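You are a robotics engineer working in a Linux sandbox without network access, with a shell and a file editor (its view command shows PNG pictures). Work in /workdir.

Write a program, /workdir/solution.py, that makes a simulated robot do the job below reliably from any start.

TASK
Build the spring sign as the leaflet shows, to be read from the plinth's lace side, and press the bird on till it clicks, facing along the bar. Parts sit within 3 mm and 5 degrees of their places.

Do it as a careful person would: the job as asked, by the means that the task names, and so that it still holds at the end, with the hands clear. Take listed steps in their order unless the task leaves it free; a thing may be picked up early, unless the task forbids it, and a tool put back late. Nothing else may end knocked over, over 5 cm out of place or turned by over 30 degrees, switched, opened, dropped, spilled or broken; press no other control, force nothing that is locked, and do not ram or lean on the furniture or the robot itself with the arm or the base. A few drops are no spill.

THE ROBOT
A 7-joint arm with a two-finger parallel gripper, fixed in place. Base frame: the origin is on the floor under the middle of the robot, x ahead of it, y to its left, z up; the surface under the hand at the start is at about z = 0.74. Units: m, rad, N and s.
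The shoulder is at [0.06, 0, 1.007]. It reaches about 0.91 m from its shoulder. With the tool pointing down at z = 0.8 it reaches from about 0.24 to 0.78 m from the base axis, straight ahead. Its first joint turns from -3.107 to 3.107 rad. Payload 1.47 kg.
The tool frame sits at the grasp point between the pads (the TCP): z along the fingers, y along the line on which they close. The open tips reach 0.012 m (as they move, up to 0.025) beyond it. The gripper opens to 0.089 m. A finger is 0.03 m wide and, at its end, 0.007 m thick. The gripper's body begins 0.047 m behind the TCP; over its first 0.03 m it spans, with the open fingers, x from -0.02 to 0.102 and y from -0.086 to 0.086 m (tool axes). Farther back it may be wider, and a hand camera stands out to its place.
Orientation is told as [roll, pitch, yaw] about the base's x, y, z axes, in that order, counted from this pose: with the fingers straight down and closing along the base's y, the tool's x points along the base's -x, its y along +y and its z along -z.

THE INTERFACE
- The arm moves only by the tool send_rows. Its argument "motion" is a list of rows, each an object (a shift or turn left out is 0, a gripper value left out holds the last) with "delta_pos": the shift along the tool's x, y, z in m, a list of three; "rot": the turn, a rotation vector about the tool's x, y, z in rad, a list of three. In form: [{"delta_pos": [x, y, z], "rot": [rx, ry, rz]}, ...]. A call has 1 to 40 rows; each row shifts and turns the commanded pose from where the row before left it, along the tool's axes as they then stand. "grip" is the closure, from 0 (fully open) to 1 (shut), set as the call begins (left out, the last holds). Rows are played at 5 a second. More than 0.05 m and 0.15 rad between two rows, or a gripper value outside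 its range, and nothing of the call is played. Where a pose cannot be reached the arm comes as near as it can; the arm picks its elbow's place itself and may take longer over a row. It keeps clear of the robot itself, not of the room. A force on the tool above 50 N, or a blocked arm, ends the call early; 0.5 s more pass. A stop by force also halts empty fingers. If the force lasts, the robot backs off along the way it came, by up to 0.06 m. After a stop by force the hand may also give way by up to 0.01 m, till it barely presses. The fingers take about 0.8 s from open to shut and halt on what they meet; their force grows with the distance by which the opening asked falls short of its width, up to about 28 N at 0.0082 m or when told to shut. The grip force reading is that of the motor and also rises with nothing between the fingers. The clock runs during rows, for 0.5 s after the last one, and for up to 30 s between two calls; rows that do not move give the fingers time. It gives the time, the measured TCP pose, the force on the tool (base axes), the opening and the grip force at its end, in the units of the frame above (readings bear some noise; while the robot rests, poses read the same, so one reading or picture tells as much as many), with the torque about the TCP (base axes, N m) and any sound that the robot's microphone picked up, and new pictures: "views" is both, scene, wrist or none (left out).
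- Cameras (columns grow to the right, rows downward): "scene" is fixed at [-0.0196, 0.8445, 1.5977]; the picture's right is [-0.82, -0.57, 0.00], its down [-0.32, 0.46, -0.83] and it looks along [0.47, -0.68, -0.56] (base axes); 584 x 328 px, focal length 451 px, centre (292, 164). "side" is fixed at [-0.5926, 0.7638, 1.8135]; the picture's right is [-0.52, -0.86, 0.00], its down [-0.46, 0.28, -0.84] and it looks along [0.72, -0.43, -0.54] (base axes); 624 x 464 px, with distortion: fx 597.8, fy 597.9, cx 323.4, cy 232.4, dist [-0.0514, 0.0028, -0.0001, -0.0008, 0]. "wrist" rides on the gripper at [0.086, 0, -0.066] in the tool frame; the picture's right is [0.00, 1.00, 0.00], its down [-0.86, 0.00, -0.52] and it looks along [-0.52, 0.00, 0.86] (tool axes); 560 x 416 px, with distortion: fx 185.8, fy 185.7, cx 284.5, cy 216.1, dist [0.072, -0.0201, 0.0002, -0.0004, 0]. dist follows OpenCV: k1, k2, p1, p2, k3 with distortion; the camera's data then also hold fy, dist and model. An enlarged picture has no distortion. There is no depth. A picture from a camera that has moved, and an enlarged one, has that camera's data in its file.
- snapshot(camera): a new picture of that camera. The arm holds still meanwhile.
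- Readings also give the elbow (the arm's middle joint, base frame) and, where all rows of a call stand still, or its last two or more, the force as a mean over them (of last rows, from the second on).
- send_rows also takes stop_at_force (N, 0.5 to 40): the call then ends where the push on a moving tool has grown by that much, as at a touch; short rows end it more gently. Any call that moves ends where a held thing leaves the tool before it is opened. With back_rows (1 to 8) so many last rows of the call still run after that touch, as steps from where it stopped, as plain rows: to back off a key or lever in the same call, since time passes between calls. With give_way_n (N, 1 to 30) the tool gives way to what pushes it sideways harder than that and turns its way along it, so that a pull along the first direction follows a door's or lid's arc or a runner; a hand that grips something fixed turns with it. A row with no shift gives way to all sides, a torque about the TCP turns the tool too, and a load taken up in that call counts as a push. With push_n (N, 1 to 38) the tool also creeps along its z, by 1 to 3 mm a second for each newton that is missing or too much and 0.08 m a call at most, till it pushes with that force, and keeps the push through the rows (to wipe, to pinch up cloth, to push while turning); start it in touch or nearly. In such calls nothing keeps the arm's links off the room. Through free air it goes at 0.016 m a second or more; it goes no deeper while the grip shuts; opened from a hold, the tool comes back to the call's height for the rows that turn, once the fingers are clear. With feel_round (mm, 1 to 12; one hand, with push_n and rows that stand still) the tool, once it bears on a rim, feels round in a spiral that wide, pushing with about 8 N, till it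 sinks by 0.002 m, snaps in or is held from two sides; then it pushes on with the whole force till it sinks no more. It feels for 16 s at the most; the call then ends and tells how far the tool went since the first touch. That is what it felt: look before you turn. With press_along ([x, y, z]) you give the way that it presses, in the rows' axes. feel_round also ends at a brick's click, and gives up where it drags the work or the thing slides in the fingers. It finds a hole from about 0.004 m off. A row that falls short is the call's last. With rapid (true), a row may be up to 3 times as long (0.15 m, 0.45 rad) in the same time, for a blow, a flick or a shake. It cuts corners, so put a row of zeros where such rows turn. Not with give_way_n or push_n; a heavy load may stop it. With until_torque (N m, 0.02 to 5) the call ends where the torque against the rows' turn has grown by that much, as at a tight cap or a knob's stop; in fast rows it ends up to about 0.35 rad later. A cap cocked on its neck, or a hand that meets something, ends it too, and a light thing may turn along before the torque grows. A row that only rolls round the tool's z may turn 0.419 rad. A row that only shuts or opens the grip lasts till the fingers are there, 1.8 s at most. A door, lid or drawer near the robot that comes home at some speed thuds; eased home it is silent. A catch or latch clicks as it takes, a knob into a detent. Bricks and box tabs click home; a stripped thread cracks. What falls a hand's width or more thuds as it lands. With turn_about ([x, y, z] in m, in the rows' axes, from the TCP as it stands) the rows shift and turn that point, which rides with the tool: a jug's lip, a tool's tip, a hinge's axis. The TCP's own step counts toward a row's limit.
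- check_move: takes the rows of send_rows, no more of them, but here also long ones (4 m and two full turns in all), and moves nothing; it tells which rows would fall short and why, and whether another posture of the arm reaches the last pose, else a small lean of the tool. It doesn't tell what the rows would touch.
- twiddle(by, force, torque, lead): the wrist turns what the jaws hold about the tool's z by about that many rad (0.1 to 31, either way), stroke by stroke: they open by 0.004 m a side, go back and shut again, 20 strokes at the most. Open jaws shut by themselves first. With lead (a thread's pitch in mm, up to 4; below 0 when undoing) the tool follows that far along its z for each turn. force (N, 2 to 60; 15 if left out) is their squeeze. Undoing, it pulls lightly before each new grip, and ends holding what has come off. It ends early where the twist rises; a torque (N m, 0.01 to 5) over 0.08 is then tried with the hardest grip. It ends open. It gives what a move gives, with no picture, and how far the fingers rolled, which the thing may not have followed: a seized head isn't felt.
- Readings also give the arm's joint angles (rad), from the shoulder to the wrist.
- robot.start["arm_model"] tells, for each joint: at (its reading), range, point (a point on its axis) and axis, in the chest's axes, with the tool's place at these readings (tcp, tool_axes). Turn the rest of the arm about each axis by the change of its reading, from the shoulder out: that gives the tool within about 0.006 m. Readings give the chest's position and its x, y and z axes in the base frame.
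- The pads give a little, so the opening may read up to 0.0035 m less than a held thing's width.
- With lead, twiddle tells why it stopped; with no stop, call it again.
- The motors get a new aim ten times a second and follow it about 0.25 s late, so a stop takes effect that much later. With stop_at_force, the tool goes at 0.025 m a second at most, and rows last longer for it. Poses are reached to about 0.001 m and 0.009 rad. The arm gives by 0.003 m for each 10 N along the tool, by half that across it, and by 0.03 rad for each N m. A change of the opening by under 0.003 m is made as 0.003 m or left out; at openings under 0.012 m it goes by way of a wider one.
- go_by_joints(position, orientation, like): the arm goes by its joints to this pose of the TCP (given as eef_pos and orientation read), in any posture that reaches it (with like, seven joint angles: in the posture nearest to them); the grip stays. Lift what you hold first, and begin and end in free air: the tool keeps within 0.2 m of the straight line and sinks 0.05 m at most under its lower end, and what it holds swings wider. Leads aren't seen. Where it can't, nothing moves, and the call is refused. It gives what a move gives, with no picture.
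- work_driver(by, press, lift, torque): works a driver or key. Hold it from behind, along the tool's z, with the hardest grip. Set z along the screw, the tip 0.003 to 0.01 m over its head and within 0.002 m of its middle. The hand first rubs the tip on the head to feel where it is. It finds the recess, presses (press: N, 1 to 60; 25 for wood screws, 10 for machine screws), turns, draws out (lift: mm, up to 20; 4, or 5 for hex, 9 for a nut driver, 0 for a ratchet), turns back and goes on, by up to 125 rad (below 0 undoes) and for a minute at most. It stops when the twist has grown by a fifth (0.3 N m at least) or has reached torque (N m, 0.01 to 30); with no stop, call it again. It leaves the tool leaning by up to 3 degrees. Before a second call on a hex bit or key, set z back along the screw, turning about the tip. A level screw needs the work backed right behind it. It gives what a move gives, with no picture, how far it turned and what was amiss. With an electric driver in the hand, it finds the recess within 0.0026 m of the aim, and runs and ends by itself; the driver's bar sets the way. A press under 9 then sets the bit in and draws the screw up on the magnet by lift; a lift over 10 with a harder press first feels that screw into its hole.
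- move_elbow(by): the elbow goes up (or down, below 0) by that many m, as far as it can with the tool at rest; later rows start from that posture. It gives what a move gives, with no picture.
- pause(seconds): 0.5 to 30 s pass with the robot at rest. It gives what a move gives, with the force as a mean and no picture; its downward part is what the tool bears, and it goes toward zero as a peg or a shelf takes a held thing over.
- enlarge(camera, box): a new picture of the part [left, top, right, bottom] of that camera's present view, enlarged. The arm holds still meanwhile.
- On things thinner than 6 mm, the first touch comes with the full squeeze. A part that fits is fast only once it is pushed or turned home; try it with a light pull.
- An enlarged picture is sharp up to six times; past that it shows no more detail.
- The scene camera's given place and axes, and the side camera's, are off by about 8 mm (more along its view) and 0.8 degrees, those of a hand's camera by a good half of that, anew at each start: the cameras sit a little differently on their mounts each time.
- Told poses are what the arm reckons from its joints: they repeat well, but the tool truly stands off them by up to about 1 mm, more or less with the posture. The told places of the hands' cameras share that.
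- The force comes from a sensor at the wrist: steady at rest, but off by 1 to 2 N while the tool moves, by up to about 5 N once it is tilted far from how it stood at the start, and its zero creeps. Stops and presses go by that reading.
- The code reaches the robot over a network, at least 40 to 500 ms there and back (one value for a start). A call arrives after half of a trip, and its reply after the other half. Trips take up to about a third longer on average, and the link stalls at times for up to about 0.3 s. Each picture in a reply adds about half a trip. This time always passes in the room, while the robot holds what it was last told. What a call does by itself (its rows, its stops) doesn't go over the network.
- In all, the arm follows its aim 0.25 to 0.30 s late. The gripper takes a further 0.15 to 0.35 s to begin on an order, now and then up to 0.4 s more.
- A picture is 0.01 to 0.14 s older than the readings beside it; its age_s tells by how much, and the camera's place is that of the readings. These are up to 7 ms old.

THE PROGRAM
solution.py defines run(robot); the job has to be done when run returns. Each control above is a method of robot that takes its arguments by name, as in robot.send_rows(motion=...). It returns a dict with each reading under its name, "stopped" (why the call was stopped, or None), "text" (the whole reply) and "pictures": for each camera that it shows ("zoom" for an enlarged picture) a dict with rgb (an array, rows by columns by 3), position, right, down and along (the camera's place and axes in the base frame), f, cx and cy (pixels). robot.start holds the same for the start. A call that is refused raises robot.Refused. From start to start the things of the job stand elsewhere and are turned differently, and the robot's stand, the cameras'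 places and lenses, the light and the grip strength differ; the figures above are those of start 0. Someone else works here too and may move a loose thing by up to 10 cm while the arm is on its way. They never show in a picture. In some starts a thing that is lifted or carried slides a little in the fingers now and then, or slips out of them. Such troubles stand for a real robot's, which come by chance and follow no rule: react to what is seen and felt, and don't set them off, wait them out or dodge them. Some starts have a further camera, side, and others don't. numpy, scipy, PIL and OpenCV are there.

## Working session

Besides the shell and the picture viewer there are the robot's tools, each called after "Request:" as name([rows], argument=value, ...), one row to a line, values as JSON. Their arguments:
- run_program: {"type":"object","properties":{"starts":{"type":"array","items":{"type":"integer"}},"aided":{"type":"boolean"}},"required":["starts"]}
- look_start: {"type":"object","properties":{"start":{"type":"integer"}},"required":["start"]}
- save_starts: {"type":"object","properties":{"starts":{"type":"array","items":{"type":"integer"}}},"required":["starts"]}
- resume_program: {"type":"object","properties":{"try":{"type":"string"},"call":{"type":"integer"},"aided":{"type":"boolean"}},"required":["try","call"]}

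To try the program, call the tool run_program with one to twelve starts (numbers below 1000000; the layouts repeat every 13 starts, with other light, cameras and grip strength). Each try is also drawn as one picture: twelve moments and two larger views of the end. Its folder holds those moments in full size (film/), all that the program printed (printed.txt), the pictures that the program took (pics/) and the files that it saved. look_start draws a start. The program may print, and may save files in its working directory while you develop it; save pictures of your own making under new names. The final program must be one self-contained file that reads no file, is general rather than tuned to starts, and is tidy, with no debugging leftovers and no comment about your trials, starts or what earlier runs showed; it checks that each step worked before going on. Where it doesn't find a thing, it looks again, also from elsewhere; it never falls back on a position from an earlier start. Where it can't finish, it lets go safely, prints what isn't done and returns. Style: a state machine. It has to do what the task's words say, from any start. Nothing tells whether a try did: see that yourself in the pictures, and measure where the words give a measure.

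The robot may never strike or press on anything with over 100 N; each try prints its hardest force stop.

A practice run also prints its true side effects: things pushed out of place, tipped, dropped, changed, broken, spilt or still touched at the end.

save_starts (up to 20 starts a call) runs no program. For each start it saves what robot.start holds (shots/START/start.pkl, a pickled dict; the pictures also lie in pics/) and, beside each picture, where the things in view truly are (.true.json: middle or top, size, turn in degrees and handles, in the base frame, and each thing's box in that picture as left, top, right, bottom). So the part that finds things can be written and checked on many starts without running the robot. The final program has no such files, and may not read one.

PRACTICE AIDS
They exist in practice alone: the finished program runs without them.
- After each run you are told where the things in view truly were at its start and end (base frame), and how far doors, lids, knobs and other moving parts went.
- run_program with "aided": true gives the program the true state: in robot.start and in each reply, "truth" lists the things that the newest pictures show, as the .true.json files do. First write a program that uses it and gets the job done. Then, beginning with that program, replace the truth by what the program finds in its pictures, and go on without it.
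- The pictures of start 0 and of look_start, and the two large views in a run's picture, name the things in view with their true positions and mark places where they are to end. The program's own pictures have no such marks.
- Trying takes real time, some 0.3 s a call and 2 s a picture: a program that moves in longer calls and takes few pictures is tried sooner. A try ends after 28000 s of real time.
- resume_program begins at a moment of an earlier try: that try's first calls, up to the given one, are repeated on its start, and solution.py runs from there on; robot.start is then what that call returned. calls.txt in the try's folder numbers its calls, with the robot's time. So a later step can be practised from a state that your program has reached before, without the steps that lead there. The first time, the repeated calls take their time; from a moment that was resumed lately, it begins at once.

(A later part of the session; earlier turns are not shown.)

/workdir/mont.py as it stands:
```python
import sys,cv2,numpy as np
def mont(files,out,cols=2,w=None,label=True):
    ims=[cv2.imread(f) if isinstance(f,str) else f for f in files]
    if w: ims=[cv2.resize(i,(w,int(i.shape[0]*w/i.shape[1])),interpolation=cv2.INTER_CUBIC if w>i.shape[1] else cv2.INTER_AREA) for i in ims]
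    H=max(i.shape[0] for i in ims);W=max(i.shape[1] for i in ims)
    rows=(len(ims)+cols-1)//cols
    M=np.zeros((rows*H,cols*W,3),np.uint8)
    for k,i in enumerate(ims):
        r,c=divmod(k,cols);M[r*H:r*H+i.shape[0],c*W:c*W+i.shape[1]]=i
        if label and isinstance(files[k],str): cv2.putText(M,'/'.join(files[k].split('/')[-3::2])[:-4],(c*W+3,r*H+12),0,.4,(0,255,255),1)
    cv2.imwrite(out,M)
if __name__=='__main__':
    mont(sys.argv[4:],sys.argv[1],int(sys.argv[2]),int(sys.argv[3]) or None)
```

Request:
run_program(starts=[0,2,4,5,7,10])

```text
start 0: the program ran to its end; ended at 783 s after 447 calls; force stops 0; side effects: none; picture: runs/018_start0/film.png
truly, at the start (base frame, m): pink letter middle [0.819, -0.216, 0.782], turned 98.0 degrees; yellow letter middle [0.482, 0.239, 0.782], turned 58.0 degrees; teal letter middle [0.64, -0.251, 0.782], turned -117.0 degrees; wooden tulip middle [0.376, 0.057, 0.783], turned -104.0 degrees; purple letter middle [0.603, -0.372, 0.782], turned -102.0 degrees; blue letter middle [0.553, 0.27, 0.782], turned 149.0 degrees; sign post middle [0.647, 0.361, 0.806], turned -83.0 degrees; sign post middle [0.653, 0.312, 0.806], turned -83.0 degrees; hello bar middle [0.707, 0.036, 0.762], turned -83.0 degrees; wooden bird middle [0.748, -0.291, 0.749], turned -129.0 degrees; sign plinth middle [0.637, 0.005, 0.756], turned -79.0 degrees
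truly, at the end (base frame, m): pink letter middle [0.615, 0.122, 0.798], turned -79.0 degrees; yellow letter middle [0.624, 0.075, 0.798], turned -79.0 degrees; teal letter middle [0.633, 0.028, 0.798], turned -79.0 degrees; wooden tulip middle [0.642, -0.019, 0.799], turned -79.0 degrees; purple letter middle [0.651, -0.066, 0.798], turned -79.0 degrees; blue letter middle [0.66, -0.113, 0.798], turned -79.0 degrees; sign post middle [0.667, -0.149, 0.816], turned -154.0 degrees; sign post middle [0.607, 0.159, 0.816], turned 102.0 degrees; hello bar middle [0.638, 0.005, 0.884], turned 101.0 degrees; wooden bird middle [0.638, 0.006, 0.92], turned -79.0 degrees; sign plinth middle [0.637, 0.005, 0.756], turned -79.0 degrees
Trouble while trying to see that the part sits in its place: no view from the front
The sign is built.

start 2: the program ran to its end; ended at 845 s after 510 calls; force stops 0; side effects: none; picture: runs/018_start2/film.png
truly, at the start (base frame, m): pink letter middle [0.657, -0.208, 0.782], turned 3.0 degrees; yellow letter middle [0.558, 0.254, 0.782], turned -121.0 degrees; teal letter middle [0.543, -0.079, 0.782], turned 56.0 degrees; wooden tulip middle [0.496, 0.151, 0.783], turned 170.0 degrees; purple letter middle [0.809, -0.271, 0.782], turned -5.0 degrees; blue letter middle [0.451, 0.189, 0.782], turned 66.0 degrees; sign post middle [0.541, 0.376, 0.806], turned -44.0 degrees; sign post middle [0.577, 0.342, 0.806], turned -44.0 degrees; hello bar middle [0.73, 0.09, 0.762], turned -79.0 degrees; wooden bird middle [0.578, -0.156, 0.749], turned 67.0 degrees; post holder middle [0.559, 0.359, 0.752], turned -44.0 degrees
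truly, at the end (base frame, m): pink letter middle [0.65, 0.158, 0.798], turned -79.0 degrees; yellow letter middle [0.659, 0.11, 0.798], turned -79.0 degrees; teal letter middle [0.668, 0.063, 0.798], turned -79.0 degrees; wooden tulip middle [0.677, 0.016, 0.799], turned -79.0 degrees; purple letter middle [0.686, -0.031, 0.798], turned -80.0 degrees; blue letter middle [0.696, -0.078, 0.798], turned -79.0 degrees; sign post middle [0.541, 0.376, 0.806], turned -44.0 degrees; sign post middle [0.577, 0.342, 0.806], turned -44.0 degrees; hello bar middle [0.75, 0.095, 0.762], turned -79.0 degrees; wooden bird middle [0.578, -0.156, 0.749], turned 67.0 degrees; sign plinth middle [0.673, 0.04, 0.756], turned -79.0 degrees
Trouble while trying to measure the camera's mount and find the lace side: the views of the plinth don't agree
Trouble while trying to go over the part and see that it is still there: the bar isn't where it was
Trouble while trying to go over the part and see that it is still there: the left post isn't where it was
Trouble while trying to go over the part and see that it is still there: the left post isn't where it was
Trouble while trying to go over the part and see that it is still there: the left post isn't where it was
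Trouble while trying to go over the part and see that it is still there: the left post isn't where it was
Trouble while trying to go over the part and see that it is still there: the left post isn't where it was
Trouble while trying to go over the part and see that it is still there: the left post isn't where it was
Trouble while trying to go over the part and see that it is still there: the left post isn't where it was
Trouble while trying to go over the part and see that it is still there: the left post isn't where it was
Trouble while trying to go over the part and see that it is still there: the left post isn't where it was
Trouble while trying to go over the part and see that it is still there: the left post isn't where it was
Not done: left post, right post, bar, bird.

start 4: the program ran to its end; ended at 506 s after 281 calls; force stops 0; side effects: none; picture: runs/018_start4/film.png
truly, at the start (base frame, m): pink letter middle [0.757, -0.272, 0.782], turned -124.0 degrees; yellow letter middle [0.473, 0.268, 0.782], turned 143.0 degrees; teal letter middle [0.55, -0.368, 0.782], turned 177.0 degrees; wooden tulip middle [0.446, 0.331, 0.783], turned 84.0 degrees; purple letter middle [0.607, -0.231, 0.782], turned 127.0 degrees; blue letter middle [0.485, 0.404, 0.782], turned 144.0 degrees; sign post middle [0.601, 0.381, 0.806], turned -114.0 degrees; sign post middle [0.58, 0.336, 0.806], turned -114.0 degrees; hello bar middle [0.701, 0.109, 0.762], turned -73.0 degrees; wooden bird middle [0.864, -0.159, 0.749], turned -78.0 degrees; post holder middle [0.59, 0.358, 0.752], turned -114.0 degrees; sign plinth middle [0.637, 0.075, 0.756], turned -79.0 degrees
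truly, at the end (base frame, m): pink letter middle [0.757, -0.272, 0.782], turned -124.0 degrees; yellow letter middle [0.473, 0.268, 0.782], turned 143.0 degrees; teal letter middle [0.55, -0.368, 0.782], turned 177.0 degrees; wooden tulip middle [0.446, 0.331, 0.783], turned 84.0 degrees; purple letter middle [0.607, -0.231, 0.782], turned 127.0 degrees; blue letter middle [0.485, 0.404, 0.782], turned 144.0 degrees; sign post middle [0.601, 0.381, 0.806], turned -114.0 degrees; sign post middle [0.58, 0.336, 0.806], turned -114.0 degrees; hello bar middle [0.72, 0.115, 0.762], turned -73.0 degrees; wooden bird middle [0.864, -0.159, 0.749], turned -78.0 degrees; sign plinth middle [0.637, 0.075, 0.756], turned -79.0 degrees
Trouble while trying to take the part and lift it: the hand met something on its way down to the S
Trouble while trying to take the part and lift it: the hand met something on its way down to the S
Trouble while trying to take the part and lift it: the hand met something on its way down to the S
Trouble while trying to take the part and lift it: the hand met something on its way down to the S
Trouble while trying to take the part and lift it: the hand met something on its way down to the S
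Trouble while trying to take the part and lift it: the hand met something on its way down to the S
Trouble while trying to take the part and lift it: the hand met something on its way down to the S
Trouble while trying to take the part and lift it: the hand met something on its way down to the S
Trouble while trying to take the part and lift it: the hand met something on its way down to the S
Not done: S, P, R, tulip, N, G, left post, right post, bar, bird.

start 5: the program ran to its end; ended at 1310 s after 690 calls; force stops 0; side effects: none; picture: runs/018_start5/film.png
truly, at the start (base frame, m): pink letter middle [0.553, -0.446, 0.782], turned -110.0 degrees; yellow letter middle [0.609, 0.403, 0.782], turned -80.0 degrees; teal letter middle [0.596, -0.363, 0.782], turned -23.0 degrees; wooden tulip middle [0.39, 0.064, 0.783], turned 149.0 degrees; purple letter middle [0.719, -0.25, 0.782], turned 101.0 degrees; blue letter middle [0.811, 0.329, 0.782], turned -153.0 degrees; sign post middle [0.66, 0.282, 0.806], turned -57.0 degrees; sign post middle [0.687, 0.24, 0.806], turned -57.0 degrees; hello bar middle [0.715, -0.007, 0.762], turned -87.0 degrees; wooden bird middle [0.418, -0.189, 0.749], turned -158.0 degrees; sign plinth middle [0.637, 0.005, 0.756], turned -79.0 degrees
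truly, at the end (base frame, m): pink letter middle [0.61, 0.121, 0.798], turned -78.0 degrees; yellow letter middle [0.619, 0.074, 0.798], turned -78.0 degrees; teal letter middle [0.629, 0.027, 0.798], turned -78.0 degrees; wooden tulip middle [0.639, -0.02, 0.799], turned 102.0 degrees; purple letter middle [0.649, -0.067, 0.798], turned -78.0 degrees; blue letter middle [0.658, -0.114, 0.798], turned -78.0 degrees; sign post middle [0.602, 0.157, 0.816], turned -78.0 degrees; sign post middle [0.666, -0.15, 0.816], turned 114.0 degrees; hello bar middle [0.418, -0.035, 0.762], turned 60.0 degrees; wooden bird middle [0.418, -0.189, 0.749], turned -158.0 degrees; sign plinth middle [0.634, 0.003, 0.756], turned -78.0 degrees; post holder middle [0.673, 0.261, 0.752], turned -57.0 degrees
Trouble while trying to take the part and lift it: the bar doesn't show as it should in the fingers
Trouble while trying to line the part up over its place: the bar doesn't show as it should in the fingers
Trouble while trying to line the part up over its place: the bar doesn't show as it should in the fingers
Trouble while trying to line the part up over its place: the bar doesn't show as it should in the fingers
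Trouble while trying to line the part up over its place: the bar doesn't show as it should in the fingers
Trouble while trying to line the part up over its place: the bar doesn't show as it should in the fingers
Trouble while trying to put the part on the table: the bar didn't meet the table
Trouble while trying to put the part on the table: the bar didn't meet the table
Trouble while trying to put the part on the table: the bar didn't meet the table
Trouble while trying to put the part on the table: the bar didn't meet the table
Trouble while trying to put the part on the table: the bar didn't meet the table
Trouble while trying to put the part on the table: the bar didn't meet the table
Trouble while trying to put the part on the table: the bar didn't meet the table
Trouble while trying to put the part on the table: the bar didn't meet the table
Trouble while trying to put the part on the table: the bar didn't meet the table
Not done: bar, bird.

start 7: the program ran to its end; ended at 932 s after 586 calls; force stops 0; side effects: none; picture: runs/018_start7/film.png
truly, at the start (base frame, m): pink letter middle [0.597, -0.405, 0.782], turned -148.0 degrees; yellow letter middle [0.42, 0.15, 0.782], turned -131.0 degrees; teal letter middle [0.523, -0.121, 0.782], turned -20.0 degrees; wooden tulip middle [0.487, 0.278, 0.783], turned 31.0 degrees; purple letter middle [0.669, -0.257, 0.782], turned 23.0 degrees; blue letter middle [0.745, 0.4, 0.782], turned -85.0 degrees; sign post middle [0.651, 0.35, 0.806], turned -42.0 degrees; sign post middle [0.688, 0.316, 0.806], turned -42.0 degrees; hello bar middle [0.699, -0.01, 0.762], turned -79.0 degrees; wooden bird middle [0.8, -0.219, 0.749], turned -40.0 degrees; sign plinth middle [0.637,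 0.005, 0.756], turned -79.0 degrees; post holder middle [0.669, 0.333, 0.752], turned -42.0 degrees
truly, at the end (base frame, m): pink letter middle [0.614, 0.122, 0.798], turned -79.0 degrees; yellow letter middle [0.623, 0.076, 0.798], turned -79.0 degrees; teal letter middle [0.633, 0.029, 0.798], turned -79.0 degrees; wooden tulip middle [0.642, -0.019, 0.799], turned 101.0 degrees; purple letter middle [0.651, -0.066, 0.798], turned -79.0 degrees; blue letter middle [0.661, -0.113, 0.798], turned -79.0 degrees; sign post middle [0.607, 0.159, 0.816], turned 71.0 degrees; sign post middle [0.667, -0.149, 0.816], turned 175.0 degrees; hello bar middle [0.699, -0.01, 0.762], turned -79.0 degrees; wooden bird middle [0.8, -0.219, 0.749], turned -40.0 degrees; sign plinth middle [0.637, 0.005, 0.756], turned -79.0 degrees
Not done: bar, bird.

start 10: the program ran to its end; ended at 874 s after 493 calls; force stops 0; side effects: none; picture: runs/018_start10/film.png
truly, at the start (base frame, m): pink letter middle [0.651, -0.283, 0.782], turned 78.0 degrees; yellow letter middle [0.599, 0.35, 0.782], turned -151.0 degrees; teal letter middle [0.66, -0.406, 0.782], turned 21.0 degrees; wooden tulip middle [0.445, 0.112, 0.783], turned 50.0 degrees; purple letter middle [0.45, -0.256, 0.782], turned -15.0 degrees; blue letter middle [0.543, 0.208, 0.782], turned -90.0 degrees; sign post middle [0.697, 0.304, 0.806], turned -78.0 degrees; sign post middle [0.708, 0.255, 0.806], turned -78.0 degrees; hello bar middle [0.755, 0.027, 0.762], turned -79.0 degrees; wooden bird middle [0.46, -0.099, 0.749], turned -96.0 degrees; sign plinth middle [0.637, 0.004, 0.756], turned -79.0 degrees
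truly, at the end (base frame, m): pink letter middle [0.612, 0.121, 0.798], turned -78.0 degrees; yellow letter middle [0.621, 0.074, 0.798], turned -79.0 degrees; teal letter middle [0.63, 0.027, 0.798], turned -78.0 degrees; wooden tulip middle [0.64, -0.019, 0.799], turned 102.0 degrees; purple letter middle [0.65, -0.067, 0.798], turned -79.0 degrees; blue letter middle [0.659, -0.114, 0.798], turned -78.0 degrees; sign post middle [0.667, -0.15, 0.816], turned -139.0 degrees; sign post middle [0.604, 0.157, 0.816], turned -5.0 degrees; hello bar middle [0.465, 0.048, 0.762], turned 120.0 degrees; wooden bird middle [0.46, -0.099, 0.749], turned -96.0 degrees; sign plinth middle [0.635, 0.004, 0.756], turned -78.0 degrees
Trouble while trying to take the part and lift it: the bar doesn't show as it should in the fingers
Trouble while trying to line the part up over its place: the bar doesn't show as it should in the fingers
Trouble while trying to line the part up over its place: the bar doesn't show as it should in the fingers
Trouble while trying to line the part up over its place: the bar doesn't show as it should in the fingers
Trouble while trying to line the part up over its place: the bar doesn't show as it should in the fingers
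Trouble while trying to line the part up over its place: the bar doesn't show as it should in the fingers
Trouble while trying to line the part up over its place: the bar doesn't show as it should in the fingers
Trouble while trying to line the part up over its place: the bar doesn't show as it should in the fingers
Trouble while trying to line the part up over its place: the bar doesn't show as it should in the fingers
Trouble while trying to line the part up over its place: the bar doesn't show as it should in the fingers
Trouble while trying to line the part up over its place: the bar doesn't show as it should in the fingers
Trouble while trying to line the part up over its place: the bar doesn't show as it should in the fingers
Trouble while trying to line the part up over its place: the bar doesn't show as it should in the fingers
Trouble while trying to line the part up over its place: the bar doesn't show as it should in the fingers
Trouble while trying to line the part up over its place: the bar doesn't show as it should in the fingers
Not done: bar, bird.
```

```bash
cd /workdir; echo S2; ./nt 018 2 'calibr|bar|post' 200 | head -32; echo S4;  ./nt 018 4 . 220 | head -24
```

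```text
S2
 25 c23 calibrated : sup 0.36 lace [np.float64(0), None] plinth (714.3 52.1 740.8 | 0.1 0 -78.9)
 49 c49 calibrated : sup 0.98 lace [np.float64(0.9583333333333334), None] plinth (672.5 40.0 740.2 | 0 -0.1 -78.8)
 71 c53 located bar: lead 0.42 (730.0 90.1 740.2 | 0 0 101.1) #1 #2
 71 c53 planned bar: w22 final False cost 1.8 tilt 0>0 end (749.7 94.0 740.2 | 0 0 101.1)
 74 c56 hover bar: sup 0.96 like 0.79 d (-0.9 0.1 0.4 | 0 0 -0.1) #3
 76 c61 closed bar: w 21.9 err (-0.2 0.3 1.1 | 0.1 0 -0.1) F [-0.4  0.3  0.3] q [ 0.2  1.  -0.1  1.2  0.1  1.   1.5]
 78 c64 hold bar: sup 0.91 w 21.9 d (0.1 0.2 -0.3 | 0 0.1 0.2) #4
 80 c67 hold bar: sup 0.91 w 21.9 d (0 0.1 0 | 0 0.1 0) #5
 81 c69 sunk bar: off (0.5 -0.4 -0.1 | 0 0.1 -0.3) F [-0.5  0.2  0.1] touch5  
128 c134 trouble R: APPROACH the bar isn't where it was at (543.8 -78.5 865.0 | -158.5 -85.0 0.2) from (452.2 -141.2 884.0 | -93.9 -135.8 -14.1) w 88.7
251 c279 located left post: lead 1.00 (540.9 376.3 746.2 | 0 0.1 136.4) #56 #57
252 c279 planned left post: w12 final True cost 0.2 tilt 0>0 end (642.0 194.3 755.7 | 0 0 -78.7)
253 c282 hover left post: sup 0.98 like 0.33 d (-1.0 -0.5 0.7 | -0.1 0 -0.2) #58
253 c282 trouble left post: APPROACH the left post isn't where it was at (540.9 376.8 918.8 | 166.7 -66.7 -0.5) from (464.6 335.2 935.4 | -161.4 78.9 -0.5) w 88.7
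259 c293 base left post: 0.81 (0.4 -0.8 0.4 | 0 0 -0.1)
263 c300 unwound left post: [-0.  -0.7  0.   2.6  0.   0.6 -0. ]
264 c302 located left post: lead 1.00 (541.3 376.4 746.2 | -0.1 0.1 136.4) #59 #60
265 c302 planned left post: w12 final True cost 0.2 tilt 0>0 end (641.7 193.8 756.1 | 0 0 -78.9)
266 c305 hover left post: sup 0.97 like 0.33 d (-1.2 -0.6 0.7 | -0.1 0 0.1) #61
266 c305 trouble left post: APPROACH the left post isn't where it was at (542.3 377.3 919.7 | 167.1 -66.3 -0.3) from (467.8 335.7 934.4 | 161.4 -79.2 0.1) w 88.7
272 c317 base left post: 0.83 (-0.5 -0.2 0.2 | 0 0 0.1)
278 c324 unwound left post: [ 0.  -0.7  0.   2.6 -0.   0.6  0. ]
279 c326 located left post: lead 1.00 (541.0 376.5 746.2 | 0 0.1 136.4) #62 #63
280 c326 planned left post: w12 final True cost 0.2 tilt 0>0 end (641.1 194.2 756.2 | 0 -0.1 -78.8)
281 c329 hover left post: sup 0.98 like 0.32 d (-1.4 -0.3 0.6 | -0.1 0 -0.2) #64
281 c329 trouble left post: APPROACH the left post isn't where it was at (541.5 376.6 920.3 | 166.8 -66.9 0.2) from (468.3 336.3 937.6 | -161.4 79.2 0.2) w 88.7
288 c341 base left post: 0.81 (0.3 0.1 0 | 0 0 0)
292 c348 unwound left post: [ 0.  -0.7  0.   2.6 -0.   0.6 -0. ]
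294 c350 located left post: lead 1.00 (541.5 376.6 746.2 | -0.1 0 136.4) #65 #66
294 c350 planned left post: w12 final True cost 0.2 tilt 0>0 end (641.3 193.9 756.2 | 0 -0.1 -78.8)
295 c353 hover left post: sup 0.98 like 0.37 d (-1.2 0.3 0.6 | 0 0 -0.3) #67
295 c353 trouble left post: APPROACH the left post isn't where it was at (540.3 377.6 920.3 | -167.0 66.7 -0.4) from (468.3 335.9 935.9 | 161.6 -79.3 0) w 88.7
S4
 24 c23 calibrated : sup 0.99 lace [np.float64(0.9594594594594594), None] plinth (637.9 75.5 739.7 | 0.1 0 -79.0)
 24 c23 base : 0.98 (-0.3 0 0.2 | 0 0 0)
 51 c27 located bar: lead 0.40 (701.8 109.1 739.7 | 0.1 0 106.7) #1 #2
 54 c27 planned bar: w22 final False cost 0.9 tilt 0>0 end (720.9 114.8 739.7 | 0.1 0 106.7)
 56 c30 hover bar: sup 0.95 like 0.75 d (0.1 0.6 0.4 | 0 0 0) #3
 59 c38 closed bar: w 22.1 err (-0.3 0.1 0.3 | 0 -0.1 0.4) F [-0.3  0.1  0.6] q [ 0.3  0.9 -0.2  1.4  0.2  0.9  1.3]
 61 c41 hold bar: sup 0.89 w 22.1 d (-0.1 0 -0.6 | 0 0.1 -0.1) #4
 63 c44 hold bar: sup 0.87 w 22.1 d (0 0 0 | 0 0 0) #5
 64 c46 sunk bar: off (0.1 0.1 -0.1 | 0.1 0.1 0) F [-0.3 -0.1  0.8] touch7  
 69 c53 located S: lead 0.26 (757.6 -272.5 739.6 | 0.1 -0.1 -124.0) #6 #7
 72 c53 planned S: w44 final False cost 4.0 tilt 15>14 end (520.0 -120.0 739.7 | 0 0 -30.0)
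 73 c55 hover S: sup 0.96 like 0.91 d (0.4 -0.8 -0.4 | 0 0 0.1) #8
 75 c60 trouble S: GRIP the hand met something on its way down to the S at (755.8 -271.6 776.2 | 166.4 -50.9 22.7) from (607.1 -223.1 887.3 | 154.2 -74.0 23.8) w 61.7
 83 c73 base S: 0.99 (0.1 -0.4 0.2 | 0 0 0)
 86 c78 located S: lead 0.29 (758.1 -273.3 739.6 | 0 -0.1 -124.1) #9 #10
 89 c78 planned S: w44 final False cost 4.0 tilt 15>14 end (520.0 -120.0 739.7 | 0 0 -30.0)
 91 c80 hover S: sup 0.96 like 0.90 d (-0.2 -1.6 -0.4 | 0 0 0.3) #11
 93 c84 trouble S: GRIP the hand met something on its way down to the S at (755.9 -271.1 776.4 | 166.6 -50.6 22.2) from (610.6 -276.7 872.5 | -168.8 -12.9 -52.2) w 61.7
101 c97 base S: 0.98 (0.1 0.3 0.2 | 0 0 0)
104 c102 located S: lead 0.28 (757.9 -272.8 739.6 | 0.1 -0.1 -124.0) #12 #13
107 c102 planned S: w44 final False cost 4.0 tilt 15>14 end (520.0 -120.0 739.7 | 0 0 -30.0)
109 c104 hover S: sup 0.98 like 0.92 d (0.1 -0.9 -0.1 | 0 0 0.1) #14
111 c110 trouble S: GRIP the hand met something on its way down to the S at (756.1 -271.4 776.6 | 166.6 -50.2 22.1) from (611.4 -276.4 871.6 | -169.0 -12.7 -52.6) w 61.7
119 c124 base S: 0.97 (0.2 0.1 -0.1 | 0 0 0)
```

```bash
cd /workdir && echo S5; ./nt 018 5 ' bar' 200 | grep -v base | head -30; echo S7;  ./nt 018 7 ' bar' 200 | head -8; echo S10;  ./nt 018 10 ' bar' 200 | head -12; echo S0;  ./nt 018 0 'trouble|unwound' 200
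```

```text
S5
315 c295 located bar: lead 0.15 (719.5 -92.0 740.1 | 0 0 -87.0) #62 #63
315 c295 planned bar: w22 final True cost 6.3 tilt 7>0 end (633.0 4.2 862.2 | 0.1 -0.1 -78.0)
317 c298 hover bar: sup 0.42 like 0.45 d (0.2 0.6 0.4 | 0 0 0) #64
319 c303 closed bar: w 22.8 err (0.2 -0.5 0.5 | 0.1 -0.1 0) F [-0.6  0.   0.3] q [-0.1  1.  -0.1  1.   0.   1.3  1.4]
323 c306 hold bar: sup 0.45 w 22.4 d (1.7 0.2 -3.0 | 0.1 -2.8 0.7) #65
323 c306 trouble bar: GRIP the bar doesn't show as it should in the fingers at (721.6 -92.2 841.2 | 126.9 -120.2 -7.1) from (613.6 -4.3 923.9 | -126.5 128.0 0.3) w 22.4
342 c321 hold bar: sup 0.47 w 22.4 d (1.6 0.1 -2.6 | 0 -2.7 0.6) #66
342 c321 trouble bar: LINE_UP the bar doesn't show as it should in the fingers at (544.6 35.6 952.4 | -113.2 -139.9 0.5) from (429.4 26.1 1039.2 | -173.3 -0.3 -48.2) w 22.4
358 c336 hold bar: sup 0.49 w 22.4 d (1.4 0.1 -2.6 | 0 -2.7 0.6) #67
358 c336 trouble bar: LINE_UP the bar doesn't show as it should in the fingers at (544.8 35.8 952.7 | -113.8 -139.3 -0.1) from (463.7 -40.6 1039.2 | -173.5 -0.1 -47.9) w 22.4
374 c351 hold bar: sup 0.48 w 22.0 d (1.3 0.1 -2.4 | 0 -2.6 0.6) #68
374 c351 trouble bar: LINE_UP the bar doesn't show as it should in the fingers at (544.5 35.6 951.8 | -113.5 -139.2 -0.1) from (484.1 31.6 1040.8 | -173.4 -0.1 -48.1) w 22.0
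393 c366 hold bar: sup 0.17 w 22.0 d (-0.1 0.2 -0.7 | 0 0.3 0.1) #69
393 c366 trouble bar: LINE_UP the bar doesn't show as it should in the fingers at (544.8 35.9 952.3 | 113.0 139.7 -0.1) from (420.0 -6.3 1038.8 | 173.5 -0.1 47.8) w 22.0
413 c381 hold bar: sup 0.50 w 22.0 d (1.4 0.1 -2.2 | 0 -2.5 0.5) #70
416 c384 lined bar: off (0.2 0.3 0.1 | 0.1 -0.1 0.3)
421 c391 sunk bar: off (-0.1 -0.3 -9.6 | -0.2 0 0.3) F [-1.   0.3  2.2]  
425 c395 hold bar: sup 0.47 w 22.0 d (-0.3 -0.7 -5.3 | -0.3 -2.1 -1.0) #71
425 c395 trouble bar: LINE_UP the bar doesn't show as it should in the fingers at (545.8 36.1 957.2 | -113.2 -137.3 -2.4) from (633.7 2.7 953.5 | -112.0 -137.4 -3.0) w 22.0
445 c411 hold bar: sup 0.56 w 22.0 d (4.1 -1.6 -15.5 | -0.8 -5.4 -0.7) #72
448 c414 lined bar: off (0.4 0.2 0.1 | 0.1 -0.4 0.1)
451 c421 sunk bar: off (0.2 -0.1 -11.6 | 0 -0.4 0.1) F [-1.1 -0.1 -0.8]  
454 c425 hold bar: sup 0.59 w 22.0 d (-0.1 -0.5 0.1 | -0.1 0 0) #73
457 c429 lined bar: off (-0.1 0.6 -0.1 | 0 -0.1 0.2)
460 c436 sunk bar: off (0 1.5 -11.3 | 0 -0.1 0.2) F [-1.   0.  -0.7]  
463 c440 hold bar: sup 0.60 w 22.0 d (0 -0.2 0.1 | 0 0 0) #74
465 c443 lined bar: off (-0.3 0.4 -0.1 | 0.2 0.1 0)
468 c450 sunk bar: off (-0.6 -2.0 -11.1 | 0.1 0 0) F [-0.9 -0.2  0.2]  
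472 c454 hold bar: sup 0.61 w 22.0 d (0 -0.1 0 | 0 0 0) #75
474 c457 lined bar: off (0.3 0.2 0.5 | 0.1 0.1 0)
S7
234 c276 base bar: 0.86 (0.2 -1.0 0.4 | 0 0 0.2)
238 c280 located bar: lead 0.00 None #62 #63
244 c291 base bar: 0.91 (-0.4 0 0.1 | 0 0.1 0)
248 c296 located bar: lead 0.57 (698.7 -11.2 740.1 | 0 0.1 101.0) #64 #65
248 c296 planned bar: none
251 c300 unwound bar: [-0.  -0.7  0.   2.6 -0.   0.6 -0. ]
256 c311 base bar: 0.89 (0.2 0.3 -0.1 | 0 0 0)
259 c316 located bar: lead 0.59 (698.4 -11.0 740.1 | 0 0 -78.9) #66 #67
S10
242 c257 base bar: 0.81 (-0.1 -0.4 0.4 | 0 0 0.2)
247 c261 located bar: lead 0.06 (758.5 15.8 741.4 | 0 0 101.2) #57 #58
247 c261 planned bar: w22 final True cost 0.2 tilt 0>0 end (635.4 3.5 863.3 | 0.1 -0.2 -78.3)
248 c264 hover bar: sup 0.62 like 0.80 d (-0.3 0.6 1.1 | 0 0 -0.2) #59
251 c271 closed bar: w 21.9 err (0.1 -0.4 0 | -0.1 0 0.3) F [-0.5  0.2  0.6] q [ 0.   1.1 -0.   1.   0.   1.1  1.4]
254 c274 hold bar: sup 0.43 w 21.9 d (-2.1 0.5 -4.9 | 0.1 3.2 0.4) #60
254 c274 trouble bar: GRIP the bar doesn't show as it should in the fingers at (758.0 15.3 823.1 | 138.6 -114.7 -0.1) from (646.4 -9.0 925.6 | 157.5 -86.7 -0.2) w 21.9
267 c285 base bar: 0.79 (-0.1 0 0.4 | 0 0 0)
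272 c288 hold bar: sup 0.41 w 21.9 d (-1.6 0.6 -7.3 | 0 2.5 0.2) #61
272 c288 trouble bar: LINE_UP the bar doesn't show as it should in the fingers at (546.6 37.3 933.8 | 114.1 139.1 -0.1) from (430.1 25.9 1038.8 | -173.4 -0.1 -48.1) w 21.9
286 c300 base bar: 0.78 (0.1 -0.1 -0.2 | 0 0 0)
291 c303 hold bar: sup 0.42 w 21.9 d (-0.2 0.6 -14.3 | 0.1 0.2 0.4) #62
S0
320 c371 unwound bird: [ 0.  -0.7  0.   2.6 -0.   0.6  0. ]
374 c431 trouble bar: VERIFY no view from the front at (538.8 5.5 976.6 | 127.0 127.5 -0.1) from (556.3 -142.4 941.3 | -136.0 -78.8 -41.6) w 88.7
```

```bash
cd /workdir && python3 mont.py v/a.png 3 600 runs/018_start5/d06[234]*.jpg runs/018_start10/d05[789]*.jpg runs/018_start2/d058*.jpg runs/018_start4/d008*.jpg runs/018_start7/d062*; for s in 5 7 10 2; do grep -E 'found (bar|leaflet)' runs/018_start$s/notes.txt | head -4; done
```

```text
 27 c23 found leaflet: lead 0.30 (819.4 -3.0 742.6 | -0.1 0.0 -82.7)
 29 c23 found bar: lead 0.49 (714.1 -6.8 740.1 | 0.0 -0.0 93.0)
 26 c24 found leaflet: lead 0.35 (801.9 62.9 742.7 | -0.0 0.2 -83.1)
 28 c24 found bar: lead 0.37 (698.5 -10.8 740.0 | 0.0 0.0 -78.9)
245 c291 found bar: lead 0.53 (698.7 -11.0 740.1 | 0.0 -0.0 101.1)
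 25 c22 found leaflet: lead 0.21 (796.8 -5.5 743.9 | -0.0 0.0 -86.3)
 27 c22 found bar: lead 0.56 (755.8 27.4 741.5 | 0.1 -0.1 101.2)
 51 c49 found leaflet: lead 0.45 (830.1 98.6 742.7 | 0.0 0.1 -78.1)
 52 c49 found bar: lead 0.47 (730.0 90.5 740.2 | -0.0 -0.0 -78.9)
```

View /workdir/v/a.png

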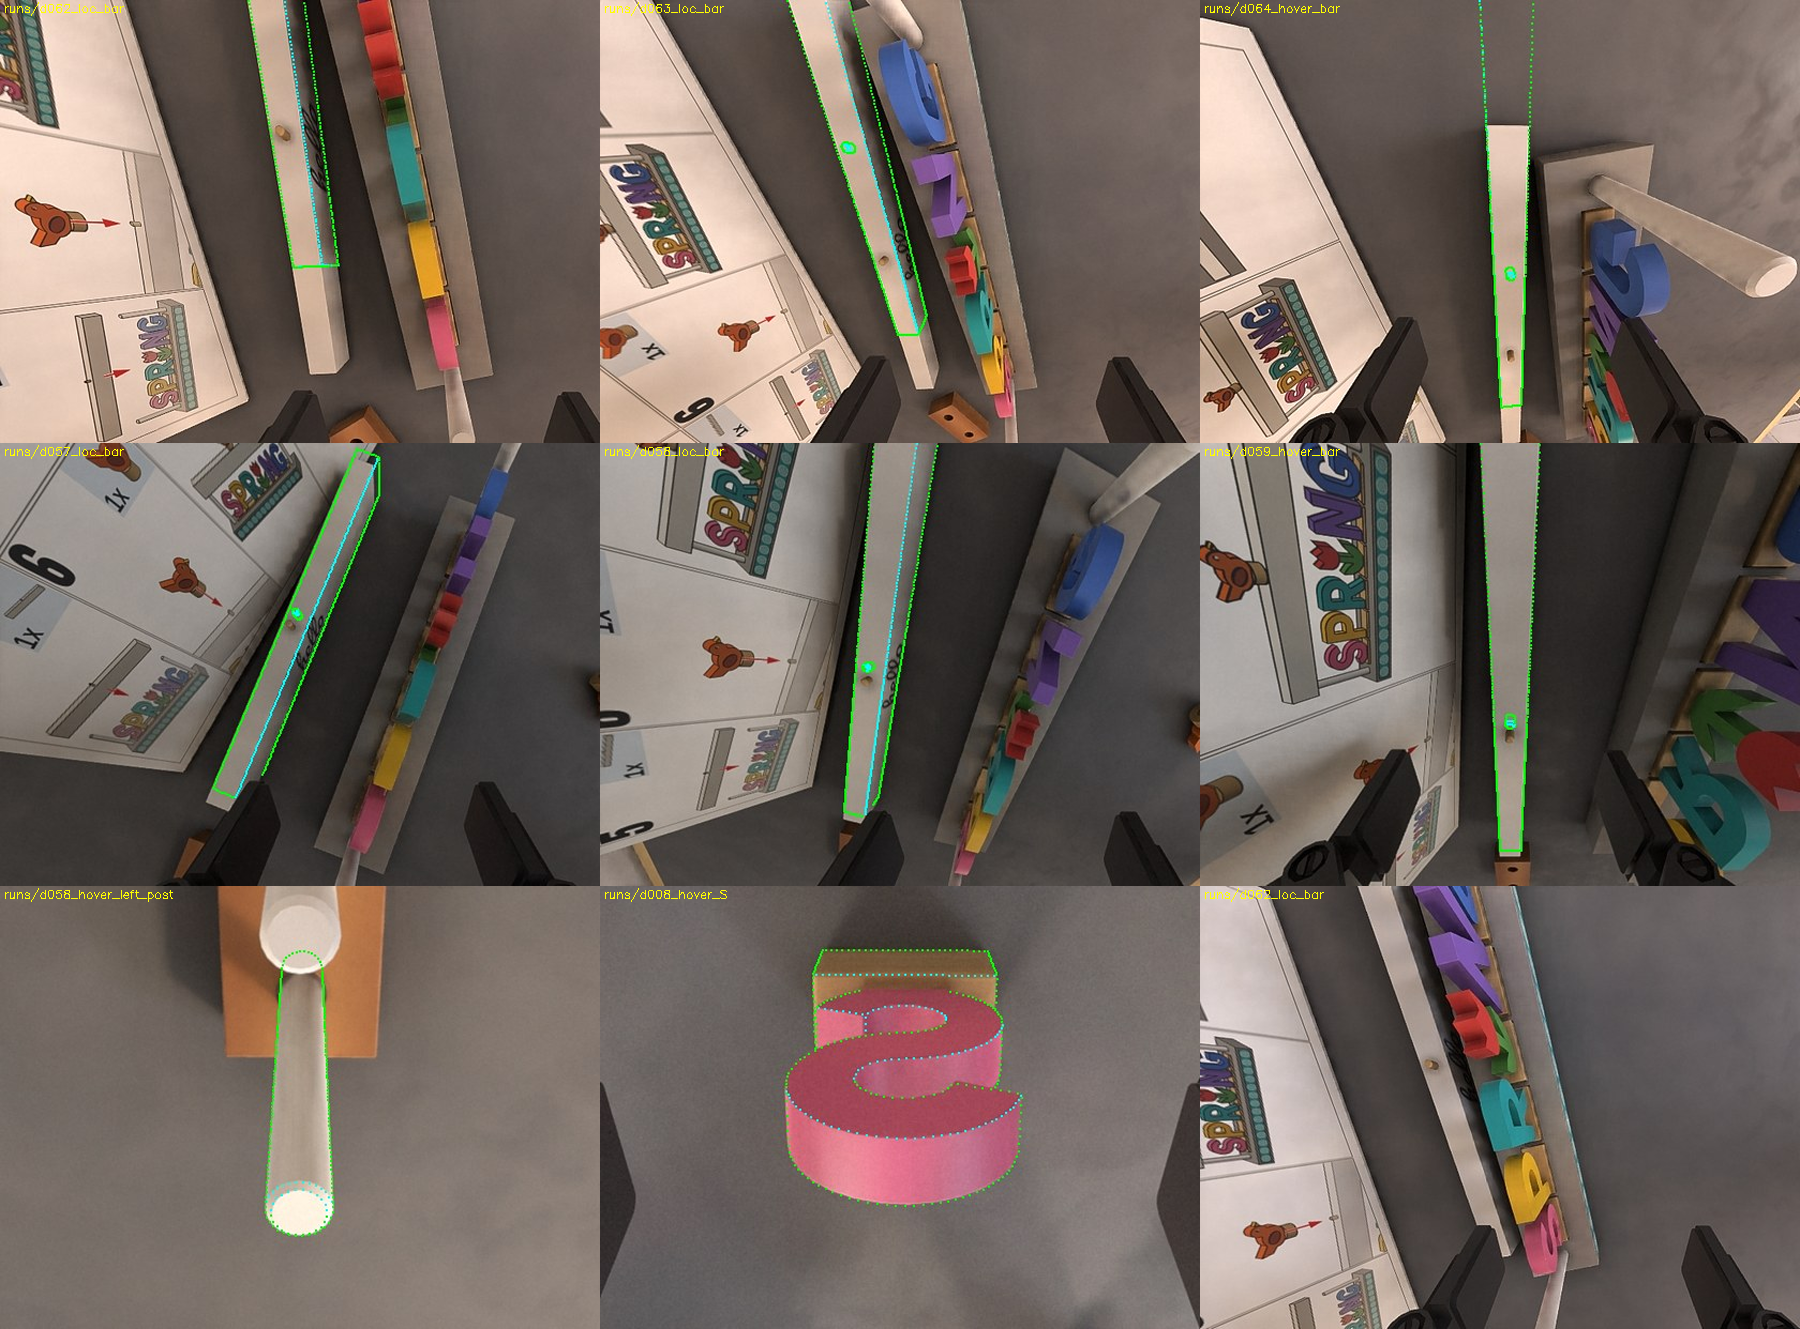

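```bash
cd /workdir && ./nt 018 0 'verified|planned|sunk|felt' 110 | cut -d' ' -f3- | sed 's/F \[.*//' | tail -48; ls runs/018_start0/film | tail -3; python3 mont.py v/a.png 2 800 $(ls runs/018_start0/d*ver_bar* | head -2) $(ls runs/018_start0/film/* | tail -2)
```

```text
verified left post: sup 0.93 off (0.1 -0.1 0.5 | 0 0.4 0)
verified right post: sup 0.89 off (0.3 0.7 0.2 | 0.5 -0.5 0)
planned bar: w22 final True cost 1.2 tilt 0>0 end (637.0 4.4 862.6 | 0.1 -0.1 -79.0)
sunk bar: off (0.7 0.7 0.1 | 0.2 -0.1 0.1) 
verified bar: sup 0.95 off (-0.3 0.7 -0.3 | -0.4 0 -0.1) #69 #70
planned bird: w55 final False cost 8.7 tilt 14>14 end (631.1 -325.8 753.1 | 32.1 -119.7 -102.2)
sunk bird: off (-0.6 -0.6 -0.3 | 0.1 0.1 -0.2) 
planned bird: w55 final False cost 4.6 tilt 59>40 end (618.4 -297.2 740.2 | 0 0 120.0)
sunk bird: off (0.6 -0.5 0 | -0.1 0.1 0.4) 
planned bird: w12 final True cost 0 tilt 0>0 end (637.1 4.8 898.2 | 0.1 0 -78.9)
sunk bird: off (-0.2 0.2 1.3 | 0.2 0.1 -0.3) 
verified bird: sup 0.83 off (-1.3 1.8 -0.3 | -0.1 -0.5 0.3) #87 #88
verified S: sup 0.87 off (0.3 0.8 0.1 | 0 -0.6 0.1)
verified P: sup 0.93 off (0.2 0.4 0.4 | -0.1 0 0)
verified R: sup 0.73 off (0.5 0 0.7 | -0.4 -0.8 -0.3)
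verified tulip: sup 0.88 off (0 0.5 1.0 | 0.6 0.2 -0.1)
verified N: sup 0.77 off (-0.6 0 0.3 | -0.4 0.4 0.4)
verified G: sup 0.82 off (-0.2 0.4 0.2 | 0 -0.3 -0.4)
verified left post: sup 0.73 off (-0.5 0.7 14.9 | 0.1 1.4 0)
verified left post: sup 0.88 off (-0.3 0.1 0 | -0.2 0 0) #89 #90
verified S: sup 0.89 off (0.5 0 0 | -0.2 -0.1 0.1)
verified P: sup 0.79 off (0.5 -0.4 0.6 | -0.2 -0.1 0.2)
verified R: sup 0.91 off (0.4 -0.4 0.7 | -0.1 -0.2 0.1)
verified tulip: sup 0.87 off (0.1 0 0.8 | 0.3 0 -0.3)
verified N: sup 0.80 off (-0.8 -0.3 0.1 | -0.3 0.7 0.8)
verified G: sup 0.90 off (-0.3 0 0.2 | 0 -0.7 0.3)
verified left post: sup 0.93 off (0.6 -0.7 0 | -0.1 0.5 0)
verified right post: sup 0.80 off (0 0 15.0 | 0 -0.1 0)
verified right post: sup 0.90 off (0.1 -0.1 0.1 | -0.2 0.2 0) #91 #92
verified S: sup 0.92 off (0.1 0.9 -0.5 | -0.2 -0.4 0.1)
verified P: sup 0.74 off (0.5 0.5 0.2 | -0.2 -0.5 0.1)
verified R: sup 0.87 off (0.3 0.3 0.7 | 0 -0.3 -0.1)
verified tulip: sup 0.88 off (0.1 0.8 0.5 | 0.5 0.3 0.1)
verified N: sup 0.83 off (-0.7 0.4 0.1 | -0.1 0.5 0.6)
verified G: sup 0.85 off (-0.2 0.7 0.2 | 0.2 -0.6 0)
verified left post: sup 0.88 off (0.3 0 0 | -0.2 0.2 0)
verified right post: sup 0.95 off (1.1 1.4 0.8 | 0.6 -1.3 0)
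verified bar: sup 0.98 off (0.5 2.8 -2.5 | -1.8 -0.1 -0.1)
verified S: sup 0.91 off (0.2 0.6 -0.1 | 0 -0.1 0)
verified P: sup 0.81 off (0.2 0.1 0.5 | -0.1 0.2 0.3)
verified R: sup 0.85 off (0.3 0 0.7 | -0.2 -0.2 0.1)
verified tulip: sup 0.88 off (0 0.5 0.8 | 0.4 0.2 0)
verified N: sup 0.82 off (-0.7 0.1 0.1 | -0.3 0.6 0.7)
verified G: sup 0.87 off (-0.3 0.4 0.1 | 0 -0.5 0.1)
verified left post: sup 0.95 off (0.1 0 0 | -0.2 0.1 0)
verified right post: sup 0.93 off (0.6 0.6 0 | 0.1 -0.4 0)
verified bar: sup 0.97 off (0.5 2.4 -2.4 | -1.7 -0.3 -0.3)
verified bird: sup 0.85 off (-0.5 1.0 0.1 | 0.1 -0.4 0.5)
09_482s.png
10_628s.png
11_783s.png
```

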